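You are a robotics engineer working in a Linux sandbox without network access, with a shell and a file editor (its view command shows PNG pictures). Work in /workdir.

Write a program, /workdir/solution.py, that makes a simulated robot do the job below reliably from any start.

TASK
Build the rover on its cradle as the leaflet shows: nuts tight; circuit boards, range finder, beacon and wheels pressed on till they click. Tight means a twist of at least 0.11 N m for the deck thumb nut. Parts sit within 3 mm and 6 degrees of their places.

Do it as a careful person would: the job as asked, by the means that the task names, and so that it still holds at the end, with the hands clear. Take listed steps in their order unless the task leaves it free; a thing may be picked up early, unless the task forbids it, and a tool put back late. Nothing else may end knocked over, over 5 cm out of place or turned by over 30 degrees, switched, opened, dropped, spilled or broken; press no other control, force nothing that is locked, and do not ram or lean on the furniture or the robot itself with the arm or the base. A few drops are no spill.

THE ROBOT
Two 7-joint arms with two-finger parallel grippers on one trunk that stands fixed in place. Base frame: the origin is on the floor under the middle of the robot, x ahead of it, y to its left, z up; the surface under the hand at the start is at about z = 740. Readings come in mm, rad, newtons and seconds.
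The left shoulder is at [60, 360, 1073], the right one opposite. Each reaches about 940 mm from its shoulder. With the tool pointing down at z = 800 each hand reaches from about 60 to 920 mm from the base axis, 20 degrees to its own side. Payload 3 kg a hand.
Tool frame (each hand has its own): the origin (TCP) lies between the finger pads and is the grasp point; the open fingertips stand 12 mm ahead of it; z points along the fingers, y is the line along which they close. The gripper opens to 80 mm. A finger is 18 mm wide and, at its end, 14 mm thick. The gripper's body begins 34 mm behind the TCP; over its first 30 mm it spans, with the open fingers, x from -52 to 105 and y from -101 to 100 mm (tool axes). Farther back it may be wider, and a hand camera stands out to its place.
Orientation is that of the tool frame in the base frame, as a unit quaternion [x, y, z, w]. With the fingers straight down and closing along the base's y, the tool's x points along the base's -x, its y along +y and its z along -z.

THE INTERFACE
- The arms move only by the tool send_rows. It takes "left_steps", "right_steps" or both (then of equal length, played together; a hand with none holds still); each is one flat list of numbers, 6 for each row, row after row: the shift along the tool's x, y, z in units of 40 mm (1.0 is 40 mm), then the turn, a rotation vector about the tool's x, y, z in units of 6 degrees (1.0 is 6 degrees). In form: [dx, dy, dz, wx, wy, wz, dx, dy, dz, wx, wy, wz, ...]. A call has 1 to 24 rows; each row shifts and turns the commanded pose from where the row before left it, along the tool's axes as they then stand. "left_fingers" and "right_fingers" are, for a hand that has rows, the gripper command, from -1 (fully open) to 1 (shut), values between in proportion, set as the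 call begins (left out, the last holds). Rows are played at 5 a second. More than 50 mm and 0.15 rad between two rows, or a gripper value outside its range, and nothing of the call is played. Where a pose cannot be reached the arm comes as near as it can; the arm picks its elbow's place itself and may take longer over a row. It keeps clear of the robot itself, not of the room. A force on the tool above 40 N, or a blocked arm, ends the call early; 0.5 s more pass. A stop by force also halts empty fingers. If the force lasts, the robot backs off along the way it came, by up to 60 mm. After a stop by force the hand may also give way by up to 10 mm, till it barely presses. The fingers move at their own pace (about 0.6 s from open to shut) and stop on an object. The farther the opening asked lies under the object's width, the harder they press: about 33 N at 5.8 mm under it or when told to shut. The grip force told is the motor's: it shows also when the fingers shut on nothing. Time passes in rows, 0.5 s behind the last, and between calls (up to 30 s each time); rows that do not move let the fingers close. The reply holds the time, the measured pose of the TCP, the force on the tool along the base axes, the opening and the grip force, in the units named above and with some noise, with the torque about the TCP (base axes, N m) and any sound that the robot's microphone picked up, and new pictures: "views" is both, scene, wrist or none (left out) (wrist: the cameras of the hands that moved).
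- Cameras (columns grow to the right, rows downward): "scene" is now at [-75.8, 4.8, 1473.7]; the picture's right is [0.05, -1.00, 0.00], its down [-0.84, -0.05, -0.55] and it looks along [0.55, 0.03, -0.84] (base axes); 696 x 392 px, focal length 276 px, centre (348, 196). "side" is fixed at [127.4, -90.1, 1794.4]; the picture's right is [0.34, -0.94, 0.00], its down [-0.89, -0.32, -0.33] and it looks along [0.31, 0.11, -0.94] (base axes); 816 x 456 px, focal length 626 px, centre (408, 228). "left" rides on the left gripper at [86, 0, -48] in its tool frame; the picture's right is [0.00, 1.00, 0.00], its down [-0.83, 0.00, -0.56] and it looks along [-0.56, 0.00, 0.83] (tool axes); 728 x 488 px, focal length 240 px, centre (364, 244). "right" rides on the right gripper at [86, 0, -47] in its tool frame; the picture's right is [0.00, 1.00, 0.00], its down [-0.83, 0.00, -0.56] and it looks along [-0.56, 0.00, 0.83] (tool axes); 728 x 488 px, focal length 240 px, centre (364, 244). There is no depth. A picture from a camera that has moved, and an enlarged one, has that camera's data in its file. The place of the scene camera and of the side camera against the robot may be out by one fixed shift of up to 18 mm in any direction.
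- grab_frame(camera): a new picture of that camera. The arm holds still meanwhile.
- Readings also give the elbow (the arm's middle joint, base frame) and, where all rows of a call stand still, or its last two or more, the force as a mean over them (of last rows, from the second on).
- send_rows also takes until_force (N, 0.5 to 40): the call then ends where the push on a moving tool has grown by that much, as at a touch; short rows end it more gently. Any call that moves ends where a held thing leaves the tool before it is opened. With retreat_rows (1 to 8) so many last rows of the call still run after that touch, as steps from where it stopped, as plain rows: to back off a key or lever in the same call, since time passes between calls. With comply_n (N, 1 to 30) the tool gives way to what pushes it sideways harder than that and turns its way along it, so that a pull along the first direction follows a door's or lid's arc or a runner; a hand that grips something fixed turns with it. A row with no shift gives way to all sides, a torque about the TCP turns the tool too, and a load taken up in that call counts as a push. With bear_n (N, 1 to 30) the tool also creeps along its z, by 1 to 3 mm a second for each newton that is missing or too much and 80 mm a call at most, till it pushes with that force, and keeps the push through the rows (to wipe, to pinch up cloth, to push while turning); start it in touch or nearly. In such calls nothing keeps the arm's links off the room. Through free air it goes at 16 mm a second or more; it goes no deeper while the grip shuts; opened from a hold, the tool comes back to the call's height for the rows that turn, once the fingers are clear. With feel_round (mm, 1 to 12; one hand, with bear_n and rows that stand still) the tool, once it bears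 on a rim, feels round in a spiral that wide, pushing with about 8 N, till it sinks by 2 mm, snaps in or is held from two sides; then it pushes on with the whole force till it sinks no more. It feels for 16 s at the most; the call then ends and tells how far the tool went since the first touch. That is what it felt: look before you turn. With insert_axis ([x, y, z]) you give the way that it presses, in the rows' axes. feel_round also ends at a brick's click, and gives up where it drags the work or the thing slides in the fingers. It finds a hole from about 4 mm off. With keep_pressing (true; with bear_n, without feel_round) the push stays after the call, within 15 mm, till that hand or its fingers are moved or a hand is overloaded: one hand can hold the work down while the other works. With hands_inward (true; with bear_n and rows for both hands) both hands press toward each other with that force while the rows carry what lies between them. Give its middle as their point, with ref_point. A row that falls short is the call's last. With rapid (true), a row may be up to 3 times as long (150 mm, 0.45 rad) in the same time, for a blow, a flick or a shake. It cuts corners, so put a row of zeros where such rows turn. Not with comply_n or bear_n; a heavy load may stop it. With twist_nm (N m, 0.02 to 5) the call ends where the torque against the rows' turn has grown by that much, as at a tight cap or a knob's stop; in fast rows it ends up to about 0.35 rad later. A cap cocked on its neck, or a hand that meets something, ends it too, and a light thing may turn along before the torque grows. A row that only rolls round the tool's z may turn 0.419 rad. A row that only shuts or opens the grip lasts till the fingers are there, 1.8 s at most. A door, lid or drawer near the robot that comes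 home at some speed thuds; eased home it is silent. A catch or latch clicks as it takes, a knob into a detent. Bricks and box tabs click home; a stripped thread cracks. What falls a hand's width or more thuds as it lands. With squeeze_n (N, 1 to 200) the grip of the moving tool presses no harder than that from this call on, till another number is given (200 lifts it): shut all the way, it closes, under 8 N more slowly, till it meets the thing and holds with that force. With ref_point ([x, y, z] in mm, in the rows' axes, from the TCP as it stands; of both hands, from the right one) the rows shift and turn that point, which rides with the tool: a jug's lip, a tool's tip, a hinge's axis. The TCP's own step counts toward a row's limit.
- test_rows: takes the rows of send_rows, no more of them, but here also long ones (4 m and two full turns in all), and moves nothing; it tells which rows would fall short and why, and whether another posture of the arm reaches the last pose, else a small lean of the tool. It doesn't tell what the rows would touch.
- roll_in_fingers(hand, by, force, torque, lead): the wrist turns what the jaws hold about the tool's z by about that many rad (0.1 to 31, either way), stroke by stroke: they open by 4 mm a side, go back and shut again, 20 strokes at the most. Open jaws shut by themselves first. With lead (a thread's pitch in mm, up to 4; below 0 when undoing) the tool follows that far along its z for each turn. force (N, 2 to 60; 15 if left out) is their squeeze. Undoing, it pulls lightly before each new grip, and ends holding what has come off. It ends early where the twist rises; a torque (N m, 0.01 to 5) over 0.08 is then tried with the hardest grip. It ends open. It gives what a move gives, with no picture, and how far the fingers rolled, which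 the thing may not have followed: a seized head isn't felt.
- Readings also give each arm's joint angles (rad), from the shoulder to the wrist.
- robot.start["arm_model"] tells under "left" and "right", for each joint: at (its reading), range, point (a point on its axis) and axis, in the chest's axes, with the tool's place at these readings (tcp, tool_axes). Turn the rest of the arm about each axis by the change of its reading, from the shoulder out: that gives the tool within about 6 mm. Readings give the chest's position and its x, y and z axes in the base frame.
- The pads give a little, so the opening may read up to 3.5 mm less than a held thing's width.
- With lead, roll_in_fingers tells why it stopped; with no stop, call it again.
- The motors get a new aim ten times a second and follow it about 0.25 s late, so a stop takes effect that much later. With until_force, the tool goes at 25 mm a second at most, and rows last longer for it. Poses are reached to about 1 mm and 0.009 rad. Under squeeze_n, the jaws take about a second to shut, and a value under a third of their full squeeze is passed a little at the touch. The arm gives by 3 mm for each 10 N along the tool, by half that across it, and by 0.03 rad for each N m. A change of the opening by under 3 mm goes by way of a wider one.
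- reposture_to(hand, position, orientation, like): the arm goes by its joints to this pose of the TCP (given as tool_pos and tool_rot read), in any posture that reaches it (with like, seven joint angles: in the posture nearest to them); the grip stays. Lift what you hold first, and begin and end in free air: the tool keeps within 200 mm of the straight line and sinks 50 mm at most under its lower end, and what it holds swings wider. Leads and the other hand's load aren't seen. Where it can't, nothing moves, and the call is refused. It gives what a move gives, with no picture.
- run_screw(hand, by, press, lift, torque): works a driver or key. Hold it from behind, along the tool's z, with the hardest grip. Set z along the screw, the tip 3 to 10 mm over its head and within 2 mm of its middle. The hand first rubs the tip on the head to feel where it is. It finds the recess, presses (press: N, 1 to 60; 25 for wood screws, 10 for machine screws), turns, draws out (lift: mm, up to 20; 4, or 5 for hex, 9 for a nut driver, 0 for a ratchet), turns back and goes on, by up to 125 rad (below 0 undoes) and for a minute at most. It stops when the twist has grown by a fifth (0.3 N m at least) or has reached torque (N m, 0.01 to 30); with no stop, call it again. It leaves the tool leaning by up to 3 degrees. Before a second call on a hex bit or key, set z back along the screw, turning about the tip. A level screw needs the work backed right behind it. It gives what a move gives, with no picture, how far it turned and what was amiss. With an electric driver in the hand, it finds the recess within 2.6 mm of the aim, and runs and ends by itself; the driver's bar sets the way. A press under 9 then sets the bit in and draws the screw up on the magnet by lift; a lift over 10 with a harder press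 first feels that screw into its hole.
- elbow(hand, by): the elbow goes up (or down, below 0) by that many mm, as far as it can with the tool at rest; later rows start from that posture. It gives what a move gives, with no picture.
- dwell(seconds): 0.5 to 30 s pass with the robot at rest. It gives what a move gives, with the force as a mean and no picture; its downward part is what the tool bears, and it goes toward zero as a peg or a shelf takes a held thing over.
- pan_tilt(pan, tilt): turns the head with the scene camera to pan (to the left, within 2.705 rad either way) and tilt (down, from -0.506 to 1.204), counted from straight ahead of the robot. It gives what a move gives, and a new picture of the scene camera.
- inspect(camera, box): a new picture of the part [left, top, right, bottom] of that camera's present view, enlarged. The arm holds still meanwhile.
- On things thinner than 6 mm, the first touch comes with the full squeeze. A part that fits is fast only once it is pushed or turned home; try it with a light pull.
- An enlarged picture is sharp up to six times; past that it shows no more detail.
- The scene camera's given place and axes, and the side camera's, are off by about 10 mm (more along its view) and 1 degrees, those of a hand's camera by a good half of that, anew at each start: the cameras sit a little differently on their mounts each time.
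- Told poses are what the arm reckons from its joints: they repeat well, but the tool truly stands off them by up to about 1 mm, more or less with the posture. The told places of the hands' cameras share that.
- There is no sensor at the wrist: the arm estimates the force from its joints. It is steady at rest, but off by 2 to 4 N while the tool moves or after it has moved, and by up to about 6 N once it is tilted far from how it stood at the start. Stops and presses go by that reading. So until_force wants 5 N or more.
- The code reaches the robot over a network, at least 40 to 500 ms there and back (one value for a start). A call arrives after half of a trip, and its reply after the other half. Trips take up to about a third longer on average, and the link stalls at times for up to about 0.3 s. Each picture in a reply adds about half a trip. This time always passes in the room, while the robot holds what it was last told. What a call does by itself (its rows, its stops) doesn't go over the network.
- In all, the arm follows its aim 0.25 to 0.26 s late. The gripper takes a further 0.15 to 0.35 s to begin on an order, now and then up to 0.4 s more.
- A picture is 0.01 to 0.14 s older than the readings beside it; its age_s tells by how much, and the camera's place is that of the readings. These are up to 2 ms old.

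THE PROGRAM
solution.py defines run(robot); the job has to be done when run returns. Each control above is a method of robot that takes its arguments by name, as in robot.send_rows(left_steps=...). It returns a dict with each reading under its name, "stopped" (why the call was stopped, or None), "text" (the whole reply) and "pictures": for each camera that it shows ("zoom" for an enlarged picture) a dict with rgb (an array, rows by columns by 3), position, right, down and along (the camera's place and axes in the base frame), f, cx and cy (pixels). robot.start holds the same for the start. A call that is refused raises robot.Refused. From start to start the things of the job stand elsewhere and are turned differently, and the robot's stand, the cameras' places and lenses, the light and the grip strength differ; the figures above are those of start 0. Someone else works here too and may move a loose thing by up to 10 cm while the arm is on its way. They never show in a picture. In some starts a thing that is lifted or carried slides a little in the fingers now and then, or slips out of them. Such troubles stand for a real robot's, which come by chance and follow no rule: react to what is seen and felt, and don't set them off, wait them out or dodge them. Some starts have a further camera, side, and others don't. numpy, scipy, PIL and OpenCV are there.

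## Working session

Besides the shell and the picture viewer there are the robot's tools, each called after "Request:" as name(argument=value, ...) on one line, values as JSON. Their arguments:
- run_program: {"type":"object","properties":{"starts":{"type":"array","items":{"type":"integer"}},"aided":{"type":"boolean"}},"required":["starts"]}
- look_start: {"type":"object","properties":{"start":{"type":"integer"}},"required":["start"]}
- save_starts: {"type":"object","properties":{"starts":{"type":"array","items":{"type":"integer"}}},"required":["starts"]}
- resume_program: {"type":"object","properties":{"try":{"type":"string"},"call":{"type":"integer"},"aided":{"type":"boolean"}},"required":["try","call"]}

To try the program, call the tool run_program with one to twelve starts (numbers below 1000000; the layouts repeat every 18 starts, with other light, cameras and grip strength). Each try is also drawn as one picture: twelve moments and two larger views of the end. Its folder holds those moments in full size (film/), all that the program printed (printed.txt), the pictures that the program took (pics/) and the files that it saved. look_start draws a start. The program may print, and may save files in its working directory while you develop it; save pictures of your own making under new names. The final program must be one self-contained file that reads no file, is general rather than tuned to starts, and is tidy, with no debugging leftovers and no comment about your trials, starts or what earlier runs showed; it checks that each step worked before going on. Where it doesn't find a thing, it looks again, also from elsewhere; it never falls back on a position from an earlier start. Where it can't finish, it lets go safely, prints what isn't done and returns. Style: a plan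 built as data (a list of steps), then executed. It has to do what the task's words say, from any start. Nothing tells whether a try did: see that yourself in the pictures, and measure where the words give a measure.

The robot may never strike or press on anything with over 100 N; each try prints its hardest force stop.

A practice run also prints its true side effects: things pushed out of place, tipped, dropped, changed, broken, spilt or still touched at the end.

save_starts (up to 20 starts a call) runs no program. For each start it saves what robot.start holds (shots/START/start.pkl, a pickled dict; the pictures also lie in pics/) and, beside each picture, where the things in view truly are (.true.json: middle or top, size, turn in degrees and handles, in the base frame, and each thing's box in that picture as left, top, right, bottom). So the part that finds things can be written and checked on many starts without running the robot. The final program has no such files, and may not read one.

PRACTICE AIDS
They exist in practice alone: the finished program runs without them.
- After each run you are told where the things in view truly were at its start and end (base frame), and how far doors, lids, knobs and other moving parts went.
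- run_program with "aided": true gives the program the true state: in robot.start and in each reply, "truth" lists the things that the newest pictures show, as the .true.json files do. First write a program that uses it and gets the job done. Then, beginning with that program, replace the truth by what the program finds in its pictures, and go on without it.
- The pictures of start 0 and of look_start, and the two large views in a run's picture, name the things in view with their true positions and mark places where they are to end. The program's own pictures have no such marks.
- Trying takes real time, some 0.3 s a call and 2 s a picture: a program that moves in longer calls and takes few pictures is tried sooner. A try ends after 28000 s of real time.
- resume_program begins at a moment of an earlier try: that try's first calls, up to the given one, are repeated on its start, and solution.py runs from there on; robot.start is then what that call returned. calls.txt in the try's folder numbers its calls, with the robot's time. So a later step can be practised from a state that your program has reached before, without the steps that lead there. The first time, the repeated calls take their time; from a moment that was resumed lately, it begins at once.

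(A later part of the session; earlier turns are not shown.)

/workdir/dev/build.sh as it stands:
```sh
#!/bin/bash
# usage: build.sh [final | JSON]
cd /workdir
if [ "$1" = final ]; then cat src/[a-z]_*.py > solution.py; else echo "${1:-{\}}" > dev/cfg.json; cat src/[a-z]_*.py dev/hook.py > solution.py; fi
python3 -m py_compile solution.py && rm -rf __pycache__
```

```bash
cd /workdir && cat src/d_find.py; cat dev/nuts.py dev/nuts2.py dev/lg.sh
```

```text
# ----------------------------------------------------------------------------
# Finding things
# ----------------------------------------------------------------------------

UPRIGHT, HALF_TURN, UPSIDE_DOWN = np.eye(4), turn(Z, 180), turn(X, 180)
ANY, HALF, ONE = range(0, 360, 15), range(0, 180, 15), [0]
LEAST_MERIT = 0.22


class Kind:
    """A sort of part.

    lies: the ways it may rest, each with the headings to try. twin: a turn that is easily mistaken, and mark: points
    that are darker than their twins. holds: where it may be gripped, as (frame with the fingers closing along y and
    coming down its z, width, how far the TCP may stay above it). spins: the turns that leave it the same. slack: tilts
    from which it rocks back into a lie when it is let go. tumbles: further lies of a flat part, in which it may land if it
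    falls, and underside: the colour that it then shows.
    """

    def __init__(self, name, count, shape, colour, lies, holds=(), spins=(UPRIGHT,), twin=None, mark=None, slack=(),
                 tumbles=(), underside=None, least_merit=LEAST_MERIT):
        if tumbles:
            lies = lies + [(lie, ANY) for lie in tumbles]
            holds = holds + [(frame((0, 0, 7), hold[:3, :3]) @ UPSIDE_DOWN, width, [7.5]) for hold, width, _ in holds]
        self.name, self.count, self.shape, self.flat = name, count, shape, bool(tumbles)
        self.colours = [MATERIALS.index(material) for material in (colour, underside) if material]
        self.holds, self.spins, self.twin, self.mark = holds, np.array(spins), twin, mark
        self.slack, self.least_merit = slack, least_merit
        self.lies = [[self.resting(turn(Z, yaw) @ lie) for yaw in yaws] for lie, yaws in lies]
        telling = np.vstack([rings.reshape(-1, 3) for material, rings in shape.solids if material == colour])
        self.spot_centre = (telling.min(0) + telling.max(0)) / 2
        self.spot_radius = np.prod(np.sort(np.ptp(telling, axis=0))[1:]) ** 0.5 / 2
        self.round, self.skin = len(spins) > 2, shape.skin(6.0)

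    def resting(self, lie):
        return shift(z=-moved(lie, self.shape.corners)[:, 2].min()) @ lie

    def tumbled(self, pose):
        return self.flat and pose[2, 2] < 0.5

    def same_way_up(self, pose, model):
        """From -1 to 1: how nearly the two placings have the same side up."""
        return ((model @ self.spins)[:, 2, :3] @ pose[2, :3]).max().round(1)

    def aligned(self, pose, model):
        """The same placing, spun to be most like the model pose."""
        poses = pose @ self.spins
        pose = poses[(poses[:, :3, :3] * model[:3, :3]).sum((1, 2)).argmax()]
        if self.round:
            pose = pose @ turn(Z, np.degrees(twist_between(pose, model)[3:] @ pose[:3, 2]))
        return pose


ROUND = [turn(Z, yaw) for yaw in ANY]
ACROSS = turn(Z, 90)
FRAME = Kind("chassis", 1, CHASSIS, "black", [(UPRIGHT, range(-30, 31, 10))])
KINDS = {kind.name: kind for kind in (
    Kind("deck", 1, DECK, "orange", [(UPRIGHT, range(0, 180, 10))], twin=HALF_TURN, holds=[(shift(z=8) @ ACROSS, 48, [8.6])]),
    Kind("wheel", 2, WHEEL, "black", [(turn(Y, -90), HALF), (UPRIGHT, ONE)], spins=ROUND,
         holds=[(shift(z=z) @ turn(Y, 90), 59, [3]) for z in (4, -4)]),
    Kind("shield", 1, SHIELD, "red", [(UPRIGHT, ANY)], tumbles=[UPSIDE_DOWN],
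         holds=[(shift(z=12), 54, [7.6, 10.5, 12.5]), (shift(z=7) @ ACROSS, 62, [7.5, 10])]),
    Kind("battery", 1, BATTERY, "blue", [(UPRIGHT, HALF)], twin=HALF_TURN, tumbles=[UPSIDE_DOWN, turn(Y, 90)], slack=[turn(Y, 18)],
         mark=np.insert(lattice(np.arange(4, 8.1), np.arange(-14, 14.1, 0.5)), 2, 19, axis=2),
         holds=[(shift(z=12) @ ACROSS, 38, [8.5, 11]), (shift(z=12), 70, [8.5, 11])]),
    Kind("controller", 1, CONTROLLER, "blue", [(UPRIGHT, ANY)], twin=HALF_TURN, tumbles=[UPSIDE_DOWN], underside="shade",
         holds=[(shift(-3, 0, 6), 56, [8.2, 10.5]), (shift(z=6) @ ACROSS, 70, [8.2, 10.5])]),
    Kind("motor", 2, MOTOR, "yellow", [(turn(X, roll), ANY) for roll in (0, 90, 180)],
         holds=[(side @ shift(5, 0, 2), 19, [8.4, 11]) for side in (UPRIGHT, UPSIDE_DOWN)]
         + [(side @ ACROSS, 63.6, [6, 8.6]) for side in (UPRIGHT, UPSIDE_DOWN)], slack=[turn(X, 15 * s) for s in SIDES]),
    Kind("beacon", 1, BEACON, "green", [(UPRIGHT, ONE), (turn(Y, 93), ANY)], spins=ROUND, holds=[(shift(z=10), 22, [8, 11])]),
    Kind("finder", 1, FINDER, "blue", [(turn(Y, pitch), ANY) for pitch in (0, 90, -85)],
         holds=[(shift(-1.5, 0, 29) @ ACROSS, 19, [2, 8]), (shift(6, 0, 26), 48, [3, 9, 16]), (shift(-5, 0, 29), 42, [8, 12, 14])]),
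    Kind("nut", 4, NUT, "black", [(UPRIGHT, ONE), (UPSIDE_DOWN, ONE), (turn(Y, 90), range(0, 360, 30))], spins=ROUND,
         holds=[(shift(z=7.5), 19, [7.5, 10.5, 12.5]), (shift(z=7.5) @ UPSIDE_DOWN, 19, [8.7, 10.5, 12]),
                (shift(z=6) @ turn(X, 90), 12, [6, 9])], slack=[turn(Y, 18)], least_merit=0.35),
    Kind("spacer", 4, SPACER, "white", [(UPRIGHT, ONE), (turn(Y, 90), HALF)], spins=ROUND + [UPSIDE_DOWN @ spin for spin in ROUND],
         holds=[(UPRIGHT, 12, [11, 8.6, 13, 17]), (turn(X, 90), 22, [8.6])], least_merit=0.33))}


def stencil(view, shape, pose, pixels):
    """Weights by pixel and material that reward the shape's colours inside its outline and punish them round it."""
    material = shape.looks(view.cast(shape, pose, pixels.reshape(-1, 2))[1], pose).reshape(pixels.shape[:2])
    inside = material[..., None] == np.arange(len(MATERIALS))
    areas = inside.sum((0, 1))
    shares = np.sqrt(areas) / max(np.sqrt(areas).sum(), 1)
    ring = cv2.dilate((material >= 0).astype(np.uint8), np.ones((5, 5), np.uint8)) & (material < 0)
    return (inside * shares / areas.clip(1) - ring[..., None] * shares / max(ring.sum(), 1)).astype(np.float32)


def evidence(view, pixels, covered):
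    """Above zero where the pixels look like each material; zero where nothing can be told."""
    known = view.inside(pixels) & (sample(covered, pixels) == 0)
    return (view.likeness(pixels) - 0.4).astype(np.float32) * known[..., None]


def patch(view, shape, pose, rim=0):
    """A square lattice of pixels that takes in the shape."""
    steps = np.arange(-14 - rim, 15 + rim) * shape.radius / view.pixel_size(moved(pose, shape.middle)) / 12
    return view.project(moved(pose, shape.middle)) + lattice(steps, steps)


def colour_match(view, shape, pose, covered):
    pixels = patch(view, shape, pose)
    return (stencil(view, shape, pose, pixels) * evidence(view, pixels, covered)).sum()


def rated(view, kind, fitted, covered):
    """A fit's merit, by its edges and its colours, and its pose. The plain faces of a flat part suit too many things."""
    pose, support = fitted
    return support * colour_match(view, kind.shape, pose, covered).clip(0) ** 0.5 * (0.7 if kind.tumbled(pose) else 1), pose


def spots(view, kind, material, ground, covered):
    """The pixels at which a material's colour gathers in a spot of the kind's size; ground is an even lattice of points."""
    pixels = view.project(ground)
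    seen = view.inside(pixels)
    if not seen.any():
        return []
    window = np.ix_(seen.any(1), seen.any(0))
    pixels, blur = pixels[window], 0.6 * kind.spot_radius / np.linalg.norm(ground[0, 1] - ground[0, 0])
    colour = view.likeness(pixels, material) * seen[window] * (sample(covered, pixels) == 0)
    near, far = (cv2.GaussianBlur(colour, (0, 0), blur * k, borderType=cv2.BORDER_CONSTANT) for k in (1, 2))
    height = near - far
    peaks = np.argwhere((height > 0.04) & (height == cv2.dilate(height, np.ones((int(blur) * 2 + 1,) * 2, np.uint8))))
    return [pixels[i, j] for i, j in sorted(peaks, key=lambda at: -height[tuple(at)])[:kind.count + 4]]


def slid(view, shape, pose, covered, steps=8):
    """The pose shifted level to where the colours suit it best, with that score."""
    pixels = patch(view, shape, pose, steps)
    weights, seen = stencil(view, shape, pose, pixels[steps:-steps, steps:-steps]), evidence(view, pixels, covered)
    scores = sum(cv2.matchTemplate(seen[..., m], weights[..., m], cv2.TM_CCORR) for m in {0, *weights.nonzero()[2]})
    i, j = np.unravel_index(scores.argmax(), scores.shape)
    here, there = view.at_height(pixels[[steps + 14, i + 14], [steps + 14, j + 14]], moved(pose, shape.middle)[2])
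    return scores[i, j], shift(*(there - here)) @ pose


def search(view, kind, ground, floor, leeway, upset=False):
    """Where things of a kind are in the view, as a list of (merit, pose).

    floor gives the height of the surface under a point, and leeway how far a pose may stray from lying flat on it.
    A flat part is taken to be the right way up unless it may have been upset.
    """
    covered, shape, found, ways = view.covered(), kind.shape, [], slice(1 if kind.flat and not upset else None)
    for pixel in (pixel for material in kind.colours[ways] for pixel in spots(view, kind, material, ground, covered)):
        options = []
        for lies in kind.lies[ways]:
            scored = []
            for lie in lies:
                spot = moved(lie, kind.spot_centre)
                level = floor(view.at_height(pixel, floor(ground.mean((0, 1))) + spot[2]))
                scored.append(slid(view, shape, shift(*(view.at_height(pixel, level + spot[2]) - spot)) @ lie, covered))
            options += sorted(scored, key=lambda option: -option[0])[:2]
        least = max(0.1, 0.7 * max(score for score, _ in options))
        poses = [pose for score, pose in options if score > least]
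        fits = [rated(view, kind, fit([(view, shape)], pose, leeway(shape, pose), 2 + shape.radius / 10), covered)
                for pose in poses + [pose @ kind.twin for pose in poses[:1] if kind.twin is not None]]
        if fits:
            merit, pose = max(fits, key=lambda option: option[0])
            if kind.mark is not None:
                pose = min(pose, pose @ kind.twin, key=lambda way: sample(view.tones, view.project(moved(way, kind.mark))).mean())
            found.append((merit, pose))
    return found


def facing(wheel, outward):
    """A wheel's pose with its z, which runs to the side with the spokes, roughly along the outward direction."""
    return max(wheel, wheel @ UPSIDE_DOWN, key=lambda pose: pose[:3, 2] @ outward)


def wrong_way_round(view, wheel):
    """Whether the view shows a plain disc on the side where the wheel should have spokes, or spokes on the other."""
    eye, angles = unit(moved(inverse(wheel), view.camera[:3, 3])), np.radians(range(0, 360, 3))
    rays = np.c_[np.cos(angles), np.sin(angles)][:, None] * np.arange(10, 19)[:, None]
    pixels = view.project(moved(wheel, np.insert(rays, 2, 8.5 * np.sign(eye[2]), axis=2)))
    seen = view.inside(pixels) & (sample(view.covered(), pixels) == 0)
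    ring = np.where(seen, sample(view.tones, pixels).mean(2), np.nan).mean(1)
    ripple = np.abs(np.roll(ring, 2) + np.roll(ring, -2) - 2 * ring)
    return abs(eye[2]) > 0.3 and np.isnan(ripple).mean() < 0.4 and (np.nanmean(ripple) > 0.028) != (eye[2] > 0)


def settled(kind, pose):
    """The pose without a tilt that is too slight to be real; a round part is spun to have its y axis level."""
    if tilt(pose) < (5 if kind.round else 2):
        axis = Z * np.sign(pose[2, 2])
        across = unit(np.cross(axis, pose[:3, 0]))
    elif kind.round:
        axis = pose[:3, 2]
        across = unit(np.cross(Z, axis))
    else:
        return pose
    return frame(pose[:3, 3], np.c_[np.cross(across, axis), across, axis])


class Thing:
    """A part at its latest known pose."""

    def __init__(self, kind, pose):
        self.kind, self.shape, self.pose = kind, kind.shape, pose

    @property
    def centre(self):
        return moved(self.pose, self.shape.middle)

    @property
    def corners(self):
        return moved(self.pose, self.shape.corners)


class Scene:
    """The bench, the rover's parts by name and the loose parts, as far as they are known, and the kinds that may have been upset."""

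    def __init__(self, chassis):
        self.bench, self.leaflet = chassis, chassis @ shift(305, -15, MAT_TOP)
        self.rover, self.loose, self.upset = {"chassis": Thing(FRAME, chassis)}, [], set()

    def ground(self, step=2.0, near=None, within=0.0):
        """A lattice of points just over the table: all of it, or round a point."""
        low, high = np.array([(-255.0, -680.0), (200.0, 630.0)])
        if near is not None:
            low, high = np.clip(moved(inverse(self.bench), near)[:2] + [[-within], [within]], low, high)
        xs, ys = (np.arange(a, b + 2 * step, step) for a, b in zip(low, high))
        return moved(self.bench, np.insert(lattice(xs, ys), 2, BOARD_TOP + 10, axis=2))

    def past_board(self, point):
        """How far the point lies outside the board's outline (below zero: inside)."""
        return (np.abs(moved(inverse(self.bench), point)[..., :2] + (40, 0)) - (160, 340)).max(-1)

    def teetering(self, thing):
        """Whether the thing stands on a thin pin at the very edge of the board."""
        return thing.shape is BEACON and thing.pose[2, 2] > 0.9 and abs(self.past_board(thing.pose[:3, 3])) < 8

    def floor(self, point):
        return self.bench[2, 3] + np.where(self.past_board(point) < 0, BOARD_TOP, MAT_TOP)

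    def leeway(self, shape, pose):
        """Small parts lie flat, unless at the board's edge; large ones may lean on anything."""
        flat = shape.radius < 25 and abs(self.past_board(moved(pose, shape.middle))) > 14
        return doubt(6, 0.7, 3, 10) if flat else doubt(6, 4, 8, 10)

    def settle(self, thing):
        """Corrects a loose thing's pose for what must be so: it lies on the table, neither in it nor just over it."""
        thing.pose = settled(thing.kind, thing.pose)
        points = moved(thing.pose, thing.kind.skin)
        drop = (points[:, 2] - self.bench[2, 3] - np.where(self.past_board(points) < -3, BOARD_TOP, MAT_TOP)).min()
        if drop < (4.5 if thing.shape.radius < 25 else 2.5):
            thing.pose = shift(z=-max(drop, -4)) @ thing.pose

    def standing(self, without=()):
        """What stands about, as (shape, pose)."""
        return [(CLOTHS, self.bench), (LEAFLET, self.leaflet)] + [
            (thing.shape, thing.pose) for thing in [*self.rover.values(), *self.loose] if thing not in without]

    def spot(self, views, kind, ground, without=()):
        """The likely things of a kind in the views, other than the known ones, best first, as (merit, pose)."""
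        found, new = [], []
        for view in views:
            view.hiders = view.hand + self.standing(without) + [(LABEL, self.bench)] * (WHITE in kind.colours)
            found += search(view, kind, ground, self.floor, self.leeway, kind in self.upset)
        for merit, pose in sorted(found, key=lambda option: -option[0]):
            centre = moved(pose, kind.shape.middle)
            if merit > kind.least_merit and moved(inverse(self.bench), centre)[0] > -240 and all(
                    np.linalg.norm(centre - moved(other, kind.shape.middle)) > 0.8 * kind.shape.radius for _, other in new):
                new.append((merit, pose))
        return new

    def refit(self, views, thing, covariance, reach, expected=None):
        """Draws a thing's pose to the views, and gives the share of its edges that they bear out."""
        for view in views:
            view.hiders = view.hand + self.standing([thing])
        thing.pose, support = best_fit([(view, thing.shape) for view in views], thing.pose, covariance, reach, expected)
        return support

    def refit_rover(self, views, covariance, reach, least=0.25):
        """Draws the rover to the views as one piece, if they show it and bear out that least share of its edges; tells whether they do."""
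        parts, old = list(self.rover.values()), self.rover["chassis"].pose
        whole = Shape([solid for part in parts for solid in placed(inverse(old) @ part.pose, part.shape.solids)])
        for view in views:
            view.hiders = view.hand + self.standing(parts)
        new, support = (best_fit if reach > 5 else fit)([(view, whole) for view in views], old, covariance, reach, self.bench)
        seen = support > least and all(sum(Edges(view, whole, pose, 1.0).count for view in views) > 25 for pose in (old, new))
        if seen:
            for part in parts:
                part.pose = new @ inverse(old) @ part.pose
            self.bench = shift(z=0.7 * (self.bench - new)[2, 3]) @ settled(FRAME, new)
        return seen
import glob,re,collections,sys
import numpy as np
rows=[]; num=lambda s:np.array(s.replace(',',' ').split(),float)
for f in sorted(f for p in sys.argv[1:] for f in glob.glob(f'/workdir/runs/{p}*/log.txt')):
    txt=open(f).read(); st=f.split('/')[3][4:]
    for part in txt.split('=== ')[1:]:
        if ' nut after' not in part.split('\n')[0]: continue
        rolls=re.findall(r'roll_i (\w).*?-> \[(.*?)\].*?w([\d.]+) g.*?fingers rolled: ([\d.]+) strokes: (\d+)(.*)',part)
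        if not rolls: continue
        g=re.findall(r"_fingers': 1.0\}.*?w1[789].\d g([\d.]+)",part)
        P=np.array([num(r[1]) for r in rolls])
        tot=sum(float(r[3]) for r in rolls); 
        rows.append((st,part.split(' nut')[0],rolls[0][0],float(g[-1]) if g else 0,tot,len(rolls),np.linalg.norm(P[:,:2]-np.median(P[:,:2],axis=0),axis=1).max(),P[0],' '.join(f"{float(r[3]):.1f}/{r[4]}{'*' if 'twist' in r[5] else ''}" for r in rolls[3:])))
print(len(rows))
T=np.array([r[4] for r in rows]); print('total rolled',np.percentile(T,[0,10,50,75,90,95,100]).round(1))
print('wander',np.percentile([r[6] for r in rows],[50,90,99,100]).round(1))
G=np.array([r[3] for r in rows]); print('grip',np.percentile(G,[0,10,50,90,100]))
for r in rows:
    if r[4]>48 or r[6]>4: print(r[0],r[1],r[2],'g',r[3],'tot',round(r[4],1),'wander',r[6].round(1),r[7].round(0),r[8][:90])
for lo,hi in ((0,30),(30,34),(34,38),(38,42),(42,60)):
    m=(G>=lo)&(G<hi); print(lo,hi,m.sum(),np.percentile(T[m],[50,90,100]).round(1) if m.any() else '')
import glob,re,sys
import numpy as np
num=lambda s:np.array(s.replace(',',' ').split(),float)
rows=[]
for f in sorted(f for p in sys.argv[1:] for f in glob.glob(f'/workdir/runs/{p}*/log.txt')):
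    txt=open(f).read(); st=f.split('/')[3][4:]
    for part in txt.split('=== ')[1:]:
        if ' nut after' not in part.split('\n')[0]: continue
        head=part.split('roll_i')[0]
        L=head.split('\n')
        b=[i for i,l in enumerate(L) if 'bear_n' in l]
        sh=re.findall(r'short ([-\d.]+) off \[(.*?)\]',head)
        if not b: continue
        u=[l for l in L[:b[-1]] if 'until_force' in l][-1]
        z0=num(re.search(r'-> \[(.*?)\]',u).group(1)); z1=num(re.search(r'-> \[(.*?)\]',L[b[-1]]).group(1))
        rows.append((st,part.split(' nut')[0],len(b),[float(s[0]) for s in sh],z1-z0,L[b[-1]].split(']')[-1][:150]))
S=np.array([r[3][-1] for r in rows if r[3]]); print(len(rows),np.percentile(S,[0,1,10,50,90,99,100]).round(2))
D=np.array([r[4] for r in rows]); print(np.percentile(D[:,2],[0,1,10,50,90,99,100]).round(2), np.percentile(np.hypot(D[:,0],D[:,1]),[50,90,99,100]).round(2))
for r in rows:
    if r[2]>1 or not r[3] or not 3.5<r[3][-1]<6: print(r)
import collections
print(collections.Counter(re.sub(r'[-\d.]+','N',r[5]) for r in rows).most_common(8))
#!/bin/bash
# usage: lg.sh RUN [from-pattern [to-pattern]]
f=$(ls -d /workdir/runs/$1* | tail -1)/log.txt
if [ -n "$2" ]; then sed -n "/$2/,/${3:-=== end}/p" $f; else cat $f; fi | grep -v "miss\|repost.*g[0-9.]*$" | sed 's/ T\[[^]]*\]//; s/  */ /g; s/\[ /[/g' | cut -c1-${W:-260}
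```

```bash
cd /workdir && cp -r src src_old10 && dev/build.sh '{"stop":"front left nut"}'
```

```text
(no output)
```

Request:
run_program(starts=[282])

```text
start 282: the program ran to its end; ended at 681 s after 251 calls; force stops 0; side effects: none; picture: runs/035_start282/film.png
truly, at the start (base frame, mm): gear motor middle [481.0, 106.0, 759.0], turned 76.0 degrees; gear motor middle [482.0, -205.0, 759.0], turned 103.0 degrees; battery pack middle [622.0, -265.0, 757.0], turned -131.0 degrees; deck spacer middle [405.0, -2.0, 759.0], turned 85.0 degrees; deck spacer middle [413.0, 90.0, 759.0], turned 161.0 degrees; deck spacer middle [303.0, 205.0, 751.0], turned -122.0 degrees; deck spacer middle [640.0, 127.0, 759.0], turned -28.0 degrees; rover deck middle [540.0, 212.0, 764.0], turned -90.0 degrees; deck thumb nut middle [611.0, 36.0, 754.0], turned 60.0 degrees; deck thumb nut middle [433.0, -479.0, 746.0], turned -171.0 degrees; deck thumb nut middle [425.0, -403.0, 750.0], turned 6.0 degrees; deck thumb nut middle [329.0, -456.0, 746.0], turned 167.0 degrees; rover controller middle [372.0, -163.0, 757.0], turned -68.0 degrees; motor shield middle [636.0, -375.0, 756.0], turned 28.0 degrees; range finder middle [313.0, -39.0, 761.0], turned -124.0 degrees; rover beacon middle [423.0, -261.0, 765.0], turned 37.0 degrees
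truly, at the end (base frame, mm): gear motor middle [561.0, -4.0, 787.0], turned 53.0 degrees; gear motor middle [561.0, -98.0, 787.0], turned 124.0 degrees; battery pack middle [493.0, -50.0, 785.0], turned -90.0 degrees; deck spacer middle [606.0, -91.0, 787.0], turned 63.0 degrees; deck spacer middle [454.0, -10.0, 787.0], turned 134.0 degrees; deck spacer middle [454.0, -91.0, 787.0], turned 120.0 degrees; deck spacer middle [607.0, -11.0, 787.0], turned -48.0 degrees; rover deck middle [530.0, -51.0, 805.0], turned -91.0 degrees; deck thumb nut middle [606.0, -11.0, 807.0], turned 24.0 degrees; deck thumb nut middle [606.0, -91.0, 807.0], turned -155.0 degrees; deck thumb nut middle [425.0, -403.0, 750.0], turned 6.0 degrees; deck thumb nut middle [329.0, -456.0, 746.0], turned 167.0 degrees; rover controller middle [372.0, -163.0, 757.0], turned -68.0 degrees; motor shield middle [637.0, -377.0, 755.0], turned 29.0 degrees; range finder middle [313.0, -39.0, 761.0], turned -124.0 degrees; rover beacon middle [423.0, -261.0, 765.0], turned 37.0 degrees
Not done (stop): front left nut, front right nut, controller, shield, beacon, range finder, left wheel, right wheel
```

```bash
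cd /workdir && dev/lg.sh 035 "=== rear right nut" "=== front left" | head -70; cat > solution.py <<'EOF'
def run(robot):
    s = robot.start
    print(s['text'][:1500])
    r = robot.inspect(camera='right', box=[244, 150, 484, 310])
    for t in r.get('truth', []):
        if 'nut' in str(t) or 'deck' in str(t): print(str(t)[:300])
    r = robot.grab_frame(camera='scene')
    for t in r.get('truth', []):
        if 'nut' in str(t) or 'deck' in str(t): print(str(t)[:300])
EOF
```

```text
=== rear right nut after call 221 real 1435s cpu 52s
 plan right nut direct=False w=19 take [425.95 -410.53 759.57] [180. 33. -85.7] leave [543.06 -350.23 761.97] [180. -55. 90.] q=[-0.25 0.63 0. 2.16 1.12 1.08 0.39] 0.3s
 plan right nut direct=True w=19 take [433.33 -478.15 754.3 ] [-180. 0. -162.] leave [606.85 -89.6 815.9 ] [-180. -0.1 -119.6] q=[0.46 0.57 -0. 1.98 -0. 0.6 -0.59] 0.1s
 plan right nut direct=False w=19 take [333.05 -455.47 756.67] [180. -20. 164.2] leave [546.65 -339.99 764.67] [180. -20. 180.] q=[0.04 0.55 0. 2.15 0.02 0.8 0.02] 0.8s
#224 473s send_r r 1 {'right_fingers': 0.35} -> [433.1, -478.3, 864.0] F[-1.6, -0.6, 1.0] w25.6 g0.1
 spot nut v[225] | 0.48 [432.65 -479.49 739.51] [0.9 -0.2 -5.3]
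 plan right nut direct=True w=19 take [432.65 -479.49 754.3 ] [-180. 0. -170.3] leave [606.85 -89.6 815.9 ] [-180. -0.1 -119.6] q=[0.46 0.57 -0. 1.98 -0. 0.6 -0.59] 0.1s
#226 475s send_r r 3 -> [433.0, -479.1, 794.8] F[-0.8, -1.4, 0.6] w25.6 g0.1
 refit nut v[225, 227] s=0.55 d=[-0.18 -0.1 0.49] [0.2 0. 0.4]
#228 476s send_r r 1 -> [432.5, -480.4, 776.7] F[-0.2, 0.2, 1.9] w25.6 g0.1
#229 478s send_r r 1 {'until_force': 8} -> [431.9, -479.1, 754.5] F[-0.3, 0.5, 0.9] w25.6 g0.1
#230 479s send_r r 1 {'right_fingers': 1.0} -> [431.9, -479.2, 754.4] F[-0.2, 0.3, 0.4] w18.6 g44.8
#231 480s send_r r 3 -> [432.3, -479.3, 814.2] F[-0.2, 0.4, 0.8] w18.6 g45.1
#233 484s send_r r 1 -> [606.2, -89.1, 861.7] F[-0.1, 0.5, 0.8] w18.6 g45.1
 refit nut v[234] s=0.65 d=[0.02 -0.12 -0.34] [-0.3 0.2 0.1]
 refit nut v[234] s=0.66 d=[0. -0.16 -0.33] [-0.4 0.2 0.2]
 rover v[234] s=0.57 d=[-0.85 0.15 -0.28] [0.1 0.1 -0.6] at [529.03 -49.97 775.22] [0.1 0.1 0. ]
 refit deck v[234] s=0.65 d=[-0.02 0.06 -0. ] [0. -0. -0.2]
#235 486s send_r r 2 -> [605.2, -91.1, 827.4] F[0.2, 0.8, 2.2] w18.6 g45.5
 refit nut v[236] s=0.60 d=[-0.09 -0.11 0.09] [0. -0. -0.1]
 refit nut v[236] s=0.60 d=[-0.1 -0.16 0.11] [-0.1 -0. 0. ]
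 rover v[234, 236] s=0.54 d=[0.09 0.12 -0.07] [-0. -0.1 -0.1] at [529.12 -49.84 775.15] [0.1 0. -0.1]
 refit deck v[234, 236] s=0.63 d=[0. -0.01 0.03] [0. 0. 0.]
#237 487s send_r r 1 -> [605.4, -91.2, 825.8] F[1.0, 1.7, 0.4] w18.6 g44.8
#238 489s send_r r 7 {'until_force': 8} -> [605.6, -91.1, 820.6] F[0.1, -0.3, 0.5] w18.6 g45.0 STOP<row 6 (right hand): the force on the tool changed by as much as was asked>
#239 494s send_r r 5 {'bear_n': 8, 'insert_axis': [0.0, -0.0, 1.0], 'feel_round': 3} -> [605.4, -91.5, 820.6] F[-0.5, 0.0, 0.8] w18.6 g45.1 q[0.43 0.55 0.03 2. -0.02 0.58 -0.59] the right tool went since the first touch: [-0.2, -0.5, 0.0] STOP<row 5 (right han
 short 5.28 off [0.12 -0.7 -0. ] [0.1 -0.2 -0. ]
#240 522s roll_i r {'by': 6.5, 'force': 20, 'torque': 0.17, 'lead': 0.8} -> [605.4, -91.1, 819.8] F[1.1, -0.2, 0.2] w30.0 g0.0 q[0.37 0.56 0.09 2. -0.07 0.58 -0.33] fingers rolled: 6.493 strokes: 4
#241 523s send_r r 1 {'until_force': 8} -> [605.5, -91.0, 819.8] F[0.9, -1.3, 0.6] w30.0 g0.0
#242 574s roll_i r {'by': 13, 'force': 20, 'torque': 0.17, 'lead': 0.8} -> [605.4, -91.3, 819.1] F[1.0, 0.5, 1.7] w30.9 g0.1 q[0.36 0.56 0.09 1.99 -0.07 0.6 0.11] fingers rolled: 13.003 strokes: 6
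#243 575s send_r r 1 {'until_force': 8} -> [605.3, -91.2, 819.1] F[-0.5, -0.6, 2.2] w30.9 g0.1
#244 626s roll_i r {'by': 13, 'force': 20, 'torque': 0.17, 'lead': 0.8} -> [605.2, -91.4, 817.5] F[0.1, -1.1, 0.1] w30.9 g0.0 q[0.48 0.56 -0.02 1.98 0.01 0.61 0.49] fingers rolled: 13.003 strokes: 6
#245 627s send_r r 1 {'until_force': 8} -> [605.3, -90.6, 819.6] F[1.0, -0.7, -0.8] w30.9 g0.1
#246 663s roll_i r {'by': 13, 'force': 20, 'torque': 0.17, 'lead': 0.8} -> [605.5, -91.6, 818.5] F[0.4, 0.7, -0.3] w30.9 g0.0 q[0.16 0.58 0.3 1.98 -0.29 0.61 -0.83] fingers rolled: 5.393 strokes: 5 STOP<the twist at the wrist rose to the torque asked for>
#247 664s send_r r 1 {'until_force': 8} -> [605.5, -91.6, 818.5] F[0.2, 0.4, -0.5] w30.9 g0.1
#248 676s roll_i r {'by': 13, 'force': 20, 'torque': 0.17, 'lead': 0.8} -> [605.8, -91.9, 818.6] F[1.2, -0.8, 0.4] w30.9 g0.1 q[0.16 0.58 0.29 1.98 -0.28 0.61 -0.79] fingers rolled: 0.035 strokes: 2 STOP<the twist at the wrist rose to the torque asked for>
#249 677s send_r r 2 -> [605.1, -92.0, 863.3] F[1.0, 0.2, -0.4] w30.9 g0.0
 SEATED [0. 0. 0.] [-0. -0. -0.]
=== front left nut after call 249 real 2079s cpu 56s
```

Request:
resume_program(try="034_start282", call=239, aided=true)

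```text
start 282: the program ran to its end; ended at 552 s after 2 calls; force stops 0; side effects: rover nut1 is still touched; picture: runs/036_start282/film.png
truly, at the start (base frame, mm): gear motor middle [481.0, 106.0, 759.0], turned 76.0 degrees; gear motor middle [482.0, -205.0, 759.0], turned 103.0 degrees; battery pack middle [622.0, -265.0, 757.0], turned -131.0 degrees; deck spacer middle [405.0, -2.0, 759.0], turned 85.0 degrees; deck spacer middle [413.0, 90.0, 759.0], turned 161.0 degrees; deck spacer middle [303.0, 205.0, 751.0], turned -122.0 degrees; deck spacer middle [640.0, 127.0, 759.0], turned -28.0 degrees; rover deck middle [540.0, 212.0, 764.0], turned -90.0 degrees; deck thumb nut middle [611.0, 36.0, 754.0], turned 60.0 degrees; deck thumb nut middle [433.0, -479.0, 746.0], turned -171.0 degrees; deck thumb nut middle [425.0, -403.0, 750.0], turned 6.0 degrees; deck thumb nut middle [329.0, -456.0, 746.0], turned 167.0 degrees; rover controller middle [372.0, -163.0, 757.0], turned -68.0 degrees; motor shield middle [636.0, -375.0, 756.0], turned 28.0 degrees; range finder middle [313.0, -39.0, 761.0], turned -124.0 degrees; rover beacon middle [423.0, -261.0, 765.0], turned 37.0 degrees
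truly, at the end (base frame, mm): gear motor middle [551.0, -8.0, 787.0], turned 4.0 degrees; gear motor middle [549.0, -102.0, 787.0], turned 137.0 degrees; battery pack middle [482.0, -54.0, 785.0], turned -91.0 degrees; deck spacer middle [595.0, -96.0, 787.0], turned 64.0 degrees; deck spacer middle [444.0, -13.0, 787.0], turned 139.0 degrees; deck spacer middle [443.0, -94.0, 787.0], turned -76.0 degrees; deck spacer middle [596.0, -16.0, 787.0], turned -42.0 degrees; rover deck middle [520.0, -54.0, 805.0], turned -91.0 degrees; deck thumb nut middle [596.0, -16.0, 807.0], turned 24.0 degrees; deck thumb nut middle [605.0, -89.0, 807.0], turned -120.0 degrees; deck thumb nut middle [425.0, -403.0, 750.0], turned 6.0 degrees; deck thumb nut middle [329.0, -456.0, 746.0], turned 167.0 degrees; rover controller middle [362.0, -168.0, 757.0], turned -68.0 degrees; motor shield middle [629.0, -381.0, 755.0], turned 28.0 degrees; range finder middle [306.0, -41.0, 761.0], turned -119.0 degrees; rover beacon middle [413.0, -266.0, 765.0], turned 37.0 degrees
0, 787.0], 'size': [11.0, 11.0, 22.0], 'yaw': 64.0, 'tilt': 0, 'foot_top_z': [776.0, 798.0]}
{'name': 'deck spacer', 'centre': [444.0, -13.0, 787.0], 'size': [11.0, 11.0, 22.0], 'yaw': 139.0, 'tilt': 0, 'foot_top_z': [776.0, 798.0]}
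{'name': 'deck spacer', 'centre': [443.0, -94.0, 787.0], 'size': [11.0, 11.0, 22.0], 'yaw': -76.0, 'tilt': 0, 'foot_top_z': [776.0, 798.0]}
{'name': 'deck spacer', 'centre': [596.0, -16.0, 787.0], 'size': [11.0, 11.0, 22.0], 'yaw': -42.0, 'tilt': 0, 'foot_top_z': [776.0, 798.0]}
{'name': 'rover deck', 'centre': [520.0, -54.0, 805.0], 'size': [106.0, 176.0, 14.0], 'yaw': -91.0, 'tilt': 0, 'foot_top_z': [798.0, 812.0]}
{'name': 'deck thumb nut', 'centre': [596.0, -16.0, 807.0], 'size': [19.0, 19.0, 12.0], 'yaw': 24.0, 'tilt': 0, 'foot_top_z': [801.0, 813.0]}
{'name': 'deck thumb nut', 'centre': [605.0, -89.0, 807.0], 'size': [19.0, 19.0, 12.0], 'yaw': -120.0, 'tilt': 0, 'foot_top_z': [801.0, 813.0]}
{'name': 'deck thumb nut', 'centre': [425.0, -403.0, 750.0], 'size': [19.0, 19.0, 12.0], 'yaw': 6.0, 'tilt': 90, 'foot_top_z': [736.0, 763.0]}
{'name': 'deck thumb nut', 'centre': [329.0, -456.0, 746.0], 'size': [19.0, 19.0, 12.0], 'yaw': 167.0, 'tilt': 0, 'foot_top_z': [740.0, 752.0]}
{'name': 'deck spacer', 'centre': [595.0, -96.0, 787.0], 'size': [11.0, 11.0, 22.0], 'yaw': 64.0, 'tilt': 0, 'foot_top_z': [776.0, 798.0]}
{'name': 'deck spacer', 'centre': [444.0, -13.0, 787.0], 'size': [11.0, 11.0, 22.0], 'yaw': 139.0, 'tilt': 0, 'foot_top_z': [776.0, 798.0]}
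{'name': 'deck spacer', 'centre': [443.0, -94.0, 787.0], 'size': [11.0, 11.0, 22.0], 'yaw': -76.0, 'tilt': 0, 'foot_top_z': [776.0, 798.0]}
{'name': 'deck spacer', 'centre': [596.0, -16.0, 787.0], 'size': [11.0, 11.0, 22.0], 'yaw': -42.0, 'tilt': 0, 'foot_top_z': [776.0, 798.0]}
{'name': 'rover deck', 'centre': [520.0, -54.0, 805.0], 'size': [106.0, 176.0, 14.0], 'yaw': -91.0, 'tilt': 0, 'foot_top_z': [798.0, 812.0]}
{'name': 'deck thumb nut', 'centre': [596.0, -16.0, 807.0], 'size': [19.0, 19.0, 12.0], 'yaw': 24.0, 'tilt': 0, 'foot_top_z': [801.0, 813.0]}
{'name': 'deck thumb nut', 'centre': [605.0, -89.0, 807.0], 'size': [19.0, 19.0, 12.0], 'yaw': -120.0, 'tilt': 0, 'foot_top_z': [801.0, 813.0]}
{'name': 'deck thumb nut', 'centre': [425.0, -403.0, 750.0], 'size': [19.0, 19.0, 12.0], 'yaw': 6.0, 'tilt': 90, 'foot_top_z': [736.0, 763.0]}
{'name': 'deck thumb nut', 'centre': [329.0, -456.0, 746.0], 'size': [19.0, 19.0, 12.0], 'yaw': 167.0, 'tilt': 0, 'foot_top_z': [740.0, 752.0]}
```

```bash
cd /workdir && cp dev/final_v2.py solution.py; head -c 1800 runs/036_start282/printed.txt; ls runs/036_start282 runs/036_start282/pics runs/034_start282/film | head -60; sed -n 185,232p runs/034_start282/calls.txt | tr '\n' ';'
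```

```text
clock: 551.4
left_tool_pos: [400.0, 400.1, 1179.8]
left_tool_rot: [0.216, 0.976, 0.001, -0.001]
left_contact_force: [0.5, 0.4, -1.1]
left_mean force: [0.1, 0.17, -0.87]
left_wrist_torque: [0.0, -0.16, 0.06]
left_gripper_width: 29.8
left_grasp_force: 0.2
left_joint angles: [-0.122, -0.691, 0.005, 2.429, 0.002, 1.405, -0.555]
left_elbow: [-76.8, 343.0, 1369.0]
right_tool_pos: [605.2, -89.5, 815.5]
right_tool_rot: [-0.497, 0.868, 0.004, -0.001]
right_contact_force: [1.5, -0.4, 2.2]
right_mean force: [1.43, -0.13, 7.95]
right_wrist_torque: [0.18, 0.12, -0.08]
right_gripper_width: 18.6
right_grasp_force: 44.9
right_joint angles: [0.45, 0.565, 0.01, 1.986, 0.003, 0.592, -0.586]
right_elbow: [275.0, -254.9, 1296.1]
right joints allow a turn about the tool's z of: [3.316, -3.665]
the right tool went since the first touch: [4.0, 4.0, -5.6]
chest position: [-0.1, -0.2, 1072.9]
chest axes: [[1.0, 0.0, 0.0], [0.0, 1.0, 0.0], [0.0, 0.0, 1.0]]
head pan, tilt: [-0.175, 0.944]
stopped in row 5 (right hand): it sank and bears again, or is held from two sides; the commanded pose is now the measured one
{'name': 'deck spacer', 'centre': [595.0, -96.0, 787.0], 'size': [11.0, 11.0, 22.0], 'yaw': 64.0, 'tilt': 0, 'foot_top_z': [776.0, 798.0]}
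{'name': 'deck spacer', 'centre': [444.0, -13.0, 787.0], 'size': [11.0, 11.0, 22.0], 'yaw': 139.0, 'tilt': 0, 'foot_top_z': [776.0, 798.0]}
{'name': 'deck spacer', 'centre': [443.0, -94.0, 787.0], 'size': [11.0, 11.0, 22.0], 'yaw': -76.0, 'tilt': 0, 'foot_top_z': [776.0, 798.0]}
{'name': 'deck spacer', 'centre': [596.0, -16.0, 787.0], 'size': [11.0, 11.0, 22.0], 'yaw': -42.0, 'tilt': 0, 'foot_top_z': [776.0, 798.0]}
{'name': 'rover deck', 'centre': [520.0, -54.0, 805.0], 'size': [106.0, 176.0, 14.0], 'yaw': -91.0, 'tilt': 0, 'foot_top_z': [798.0, 812.0]runs/034_start282/film:
00_0s.png
01_16s.png
02_59s.png
03_92s.png
04_115s.png
05_147s.png
06_187s.png
07_221s.png
08_281s.png
09_333s.png
10_504s.png
11_593s.png

runs/036_start282:
calls.txt
film
film.png
pics
printed.txt
solution.py

runs/036_start282/pics:
277_zoom.json
277_zoom.png
278_scene.json
278_scene.png
185 286.8 s send_rows;186 286.8 s inspect;187 288.9 s send_rows;188 288.9 s inspect;189 291.1 s send_rows;190 293.2 s send_rows;191 295.0 s send_rows;192 295.9 s send_rows;193 296.0 s inspect;194 300.4 s reposture_to;195 301.6 s send_rows;196 301.6 s inspect;197 303.5 s send_rows;198 303.5 s inspect;199 304.7 s send_rows;200 306.2 s send_rows;201 307.1 s send_rows;202 308.3 s send_rows;203 309.3 s reposture_to;204 310.1 s send_rows;205 310.2 s inspect;206 312.0 s send_rows;207 312.1 s inspect;208 314.0 s send_rows;209 315.6 s send_rows;210 332.8 s send_rows;211 361.1 s roll_in_fingers;212 363.2 s send_rows;213 364.0 s send_rows;214 415.4 s roll_in_fingers;215 416.1 s send_rows;216 466.9 s roll_in_fingers;217 467.7 s send_rows;218 503.7 s roll_in_fingers;219 504.4 s send_rows;220 516.9 s roll_in_fingers;221 517.8 s send_rows;222 522.3 s reposture_to;223 524.4 s reposture_to;224 525.6 s send_rows;225 525.7 s inspect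;226 527.2 s send_rows;227 527.4 s inspect;228 528.5 s send_rows;229 529.9 s send_rows;230 530.9 s send_rows;231 532.0 s send_rows;232 534.9 s reposture_to;
```

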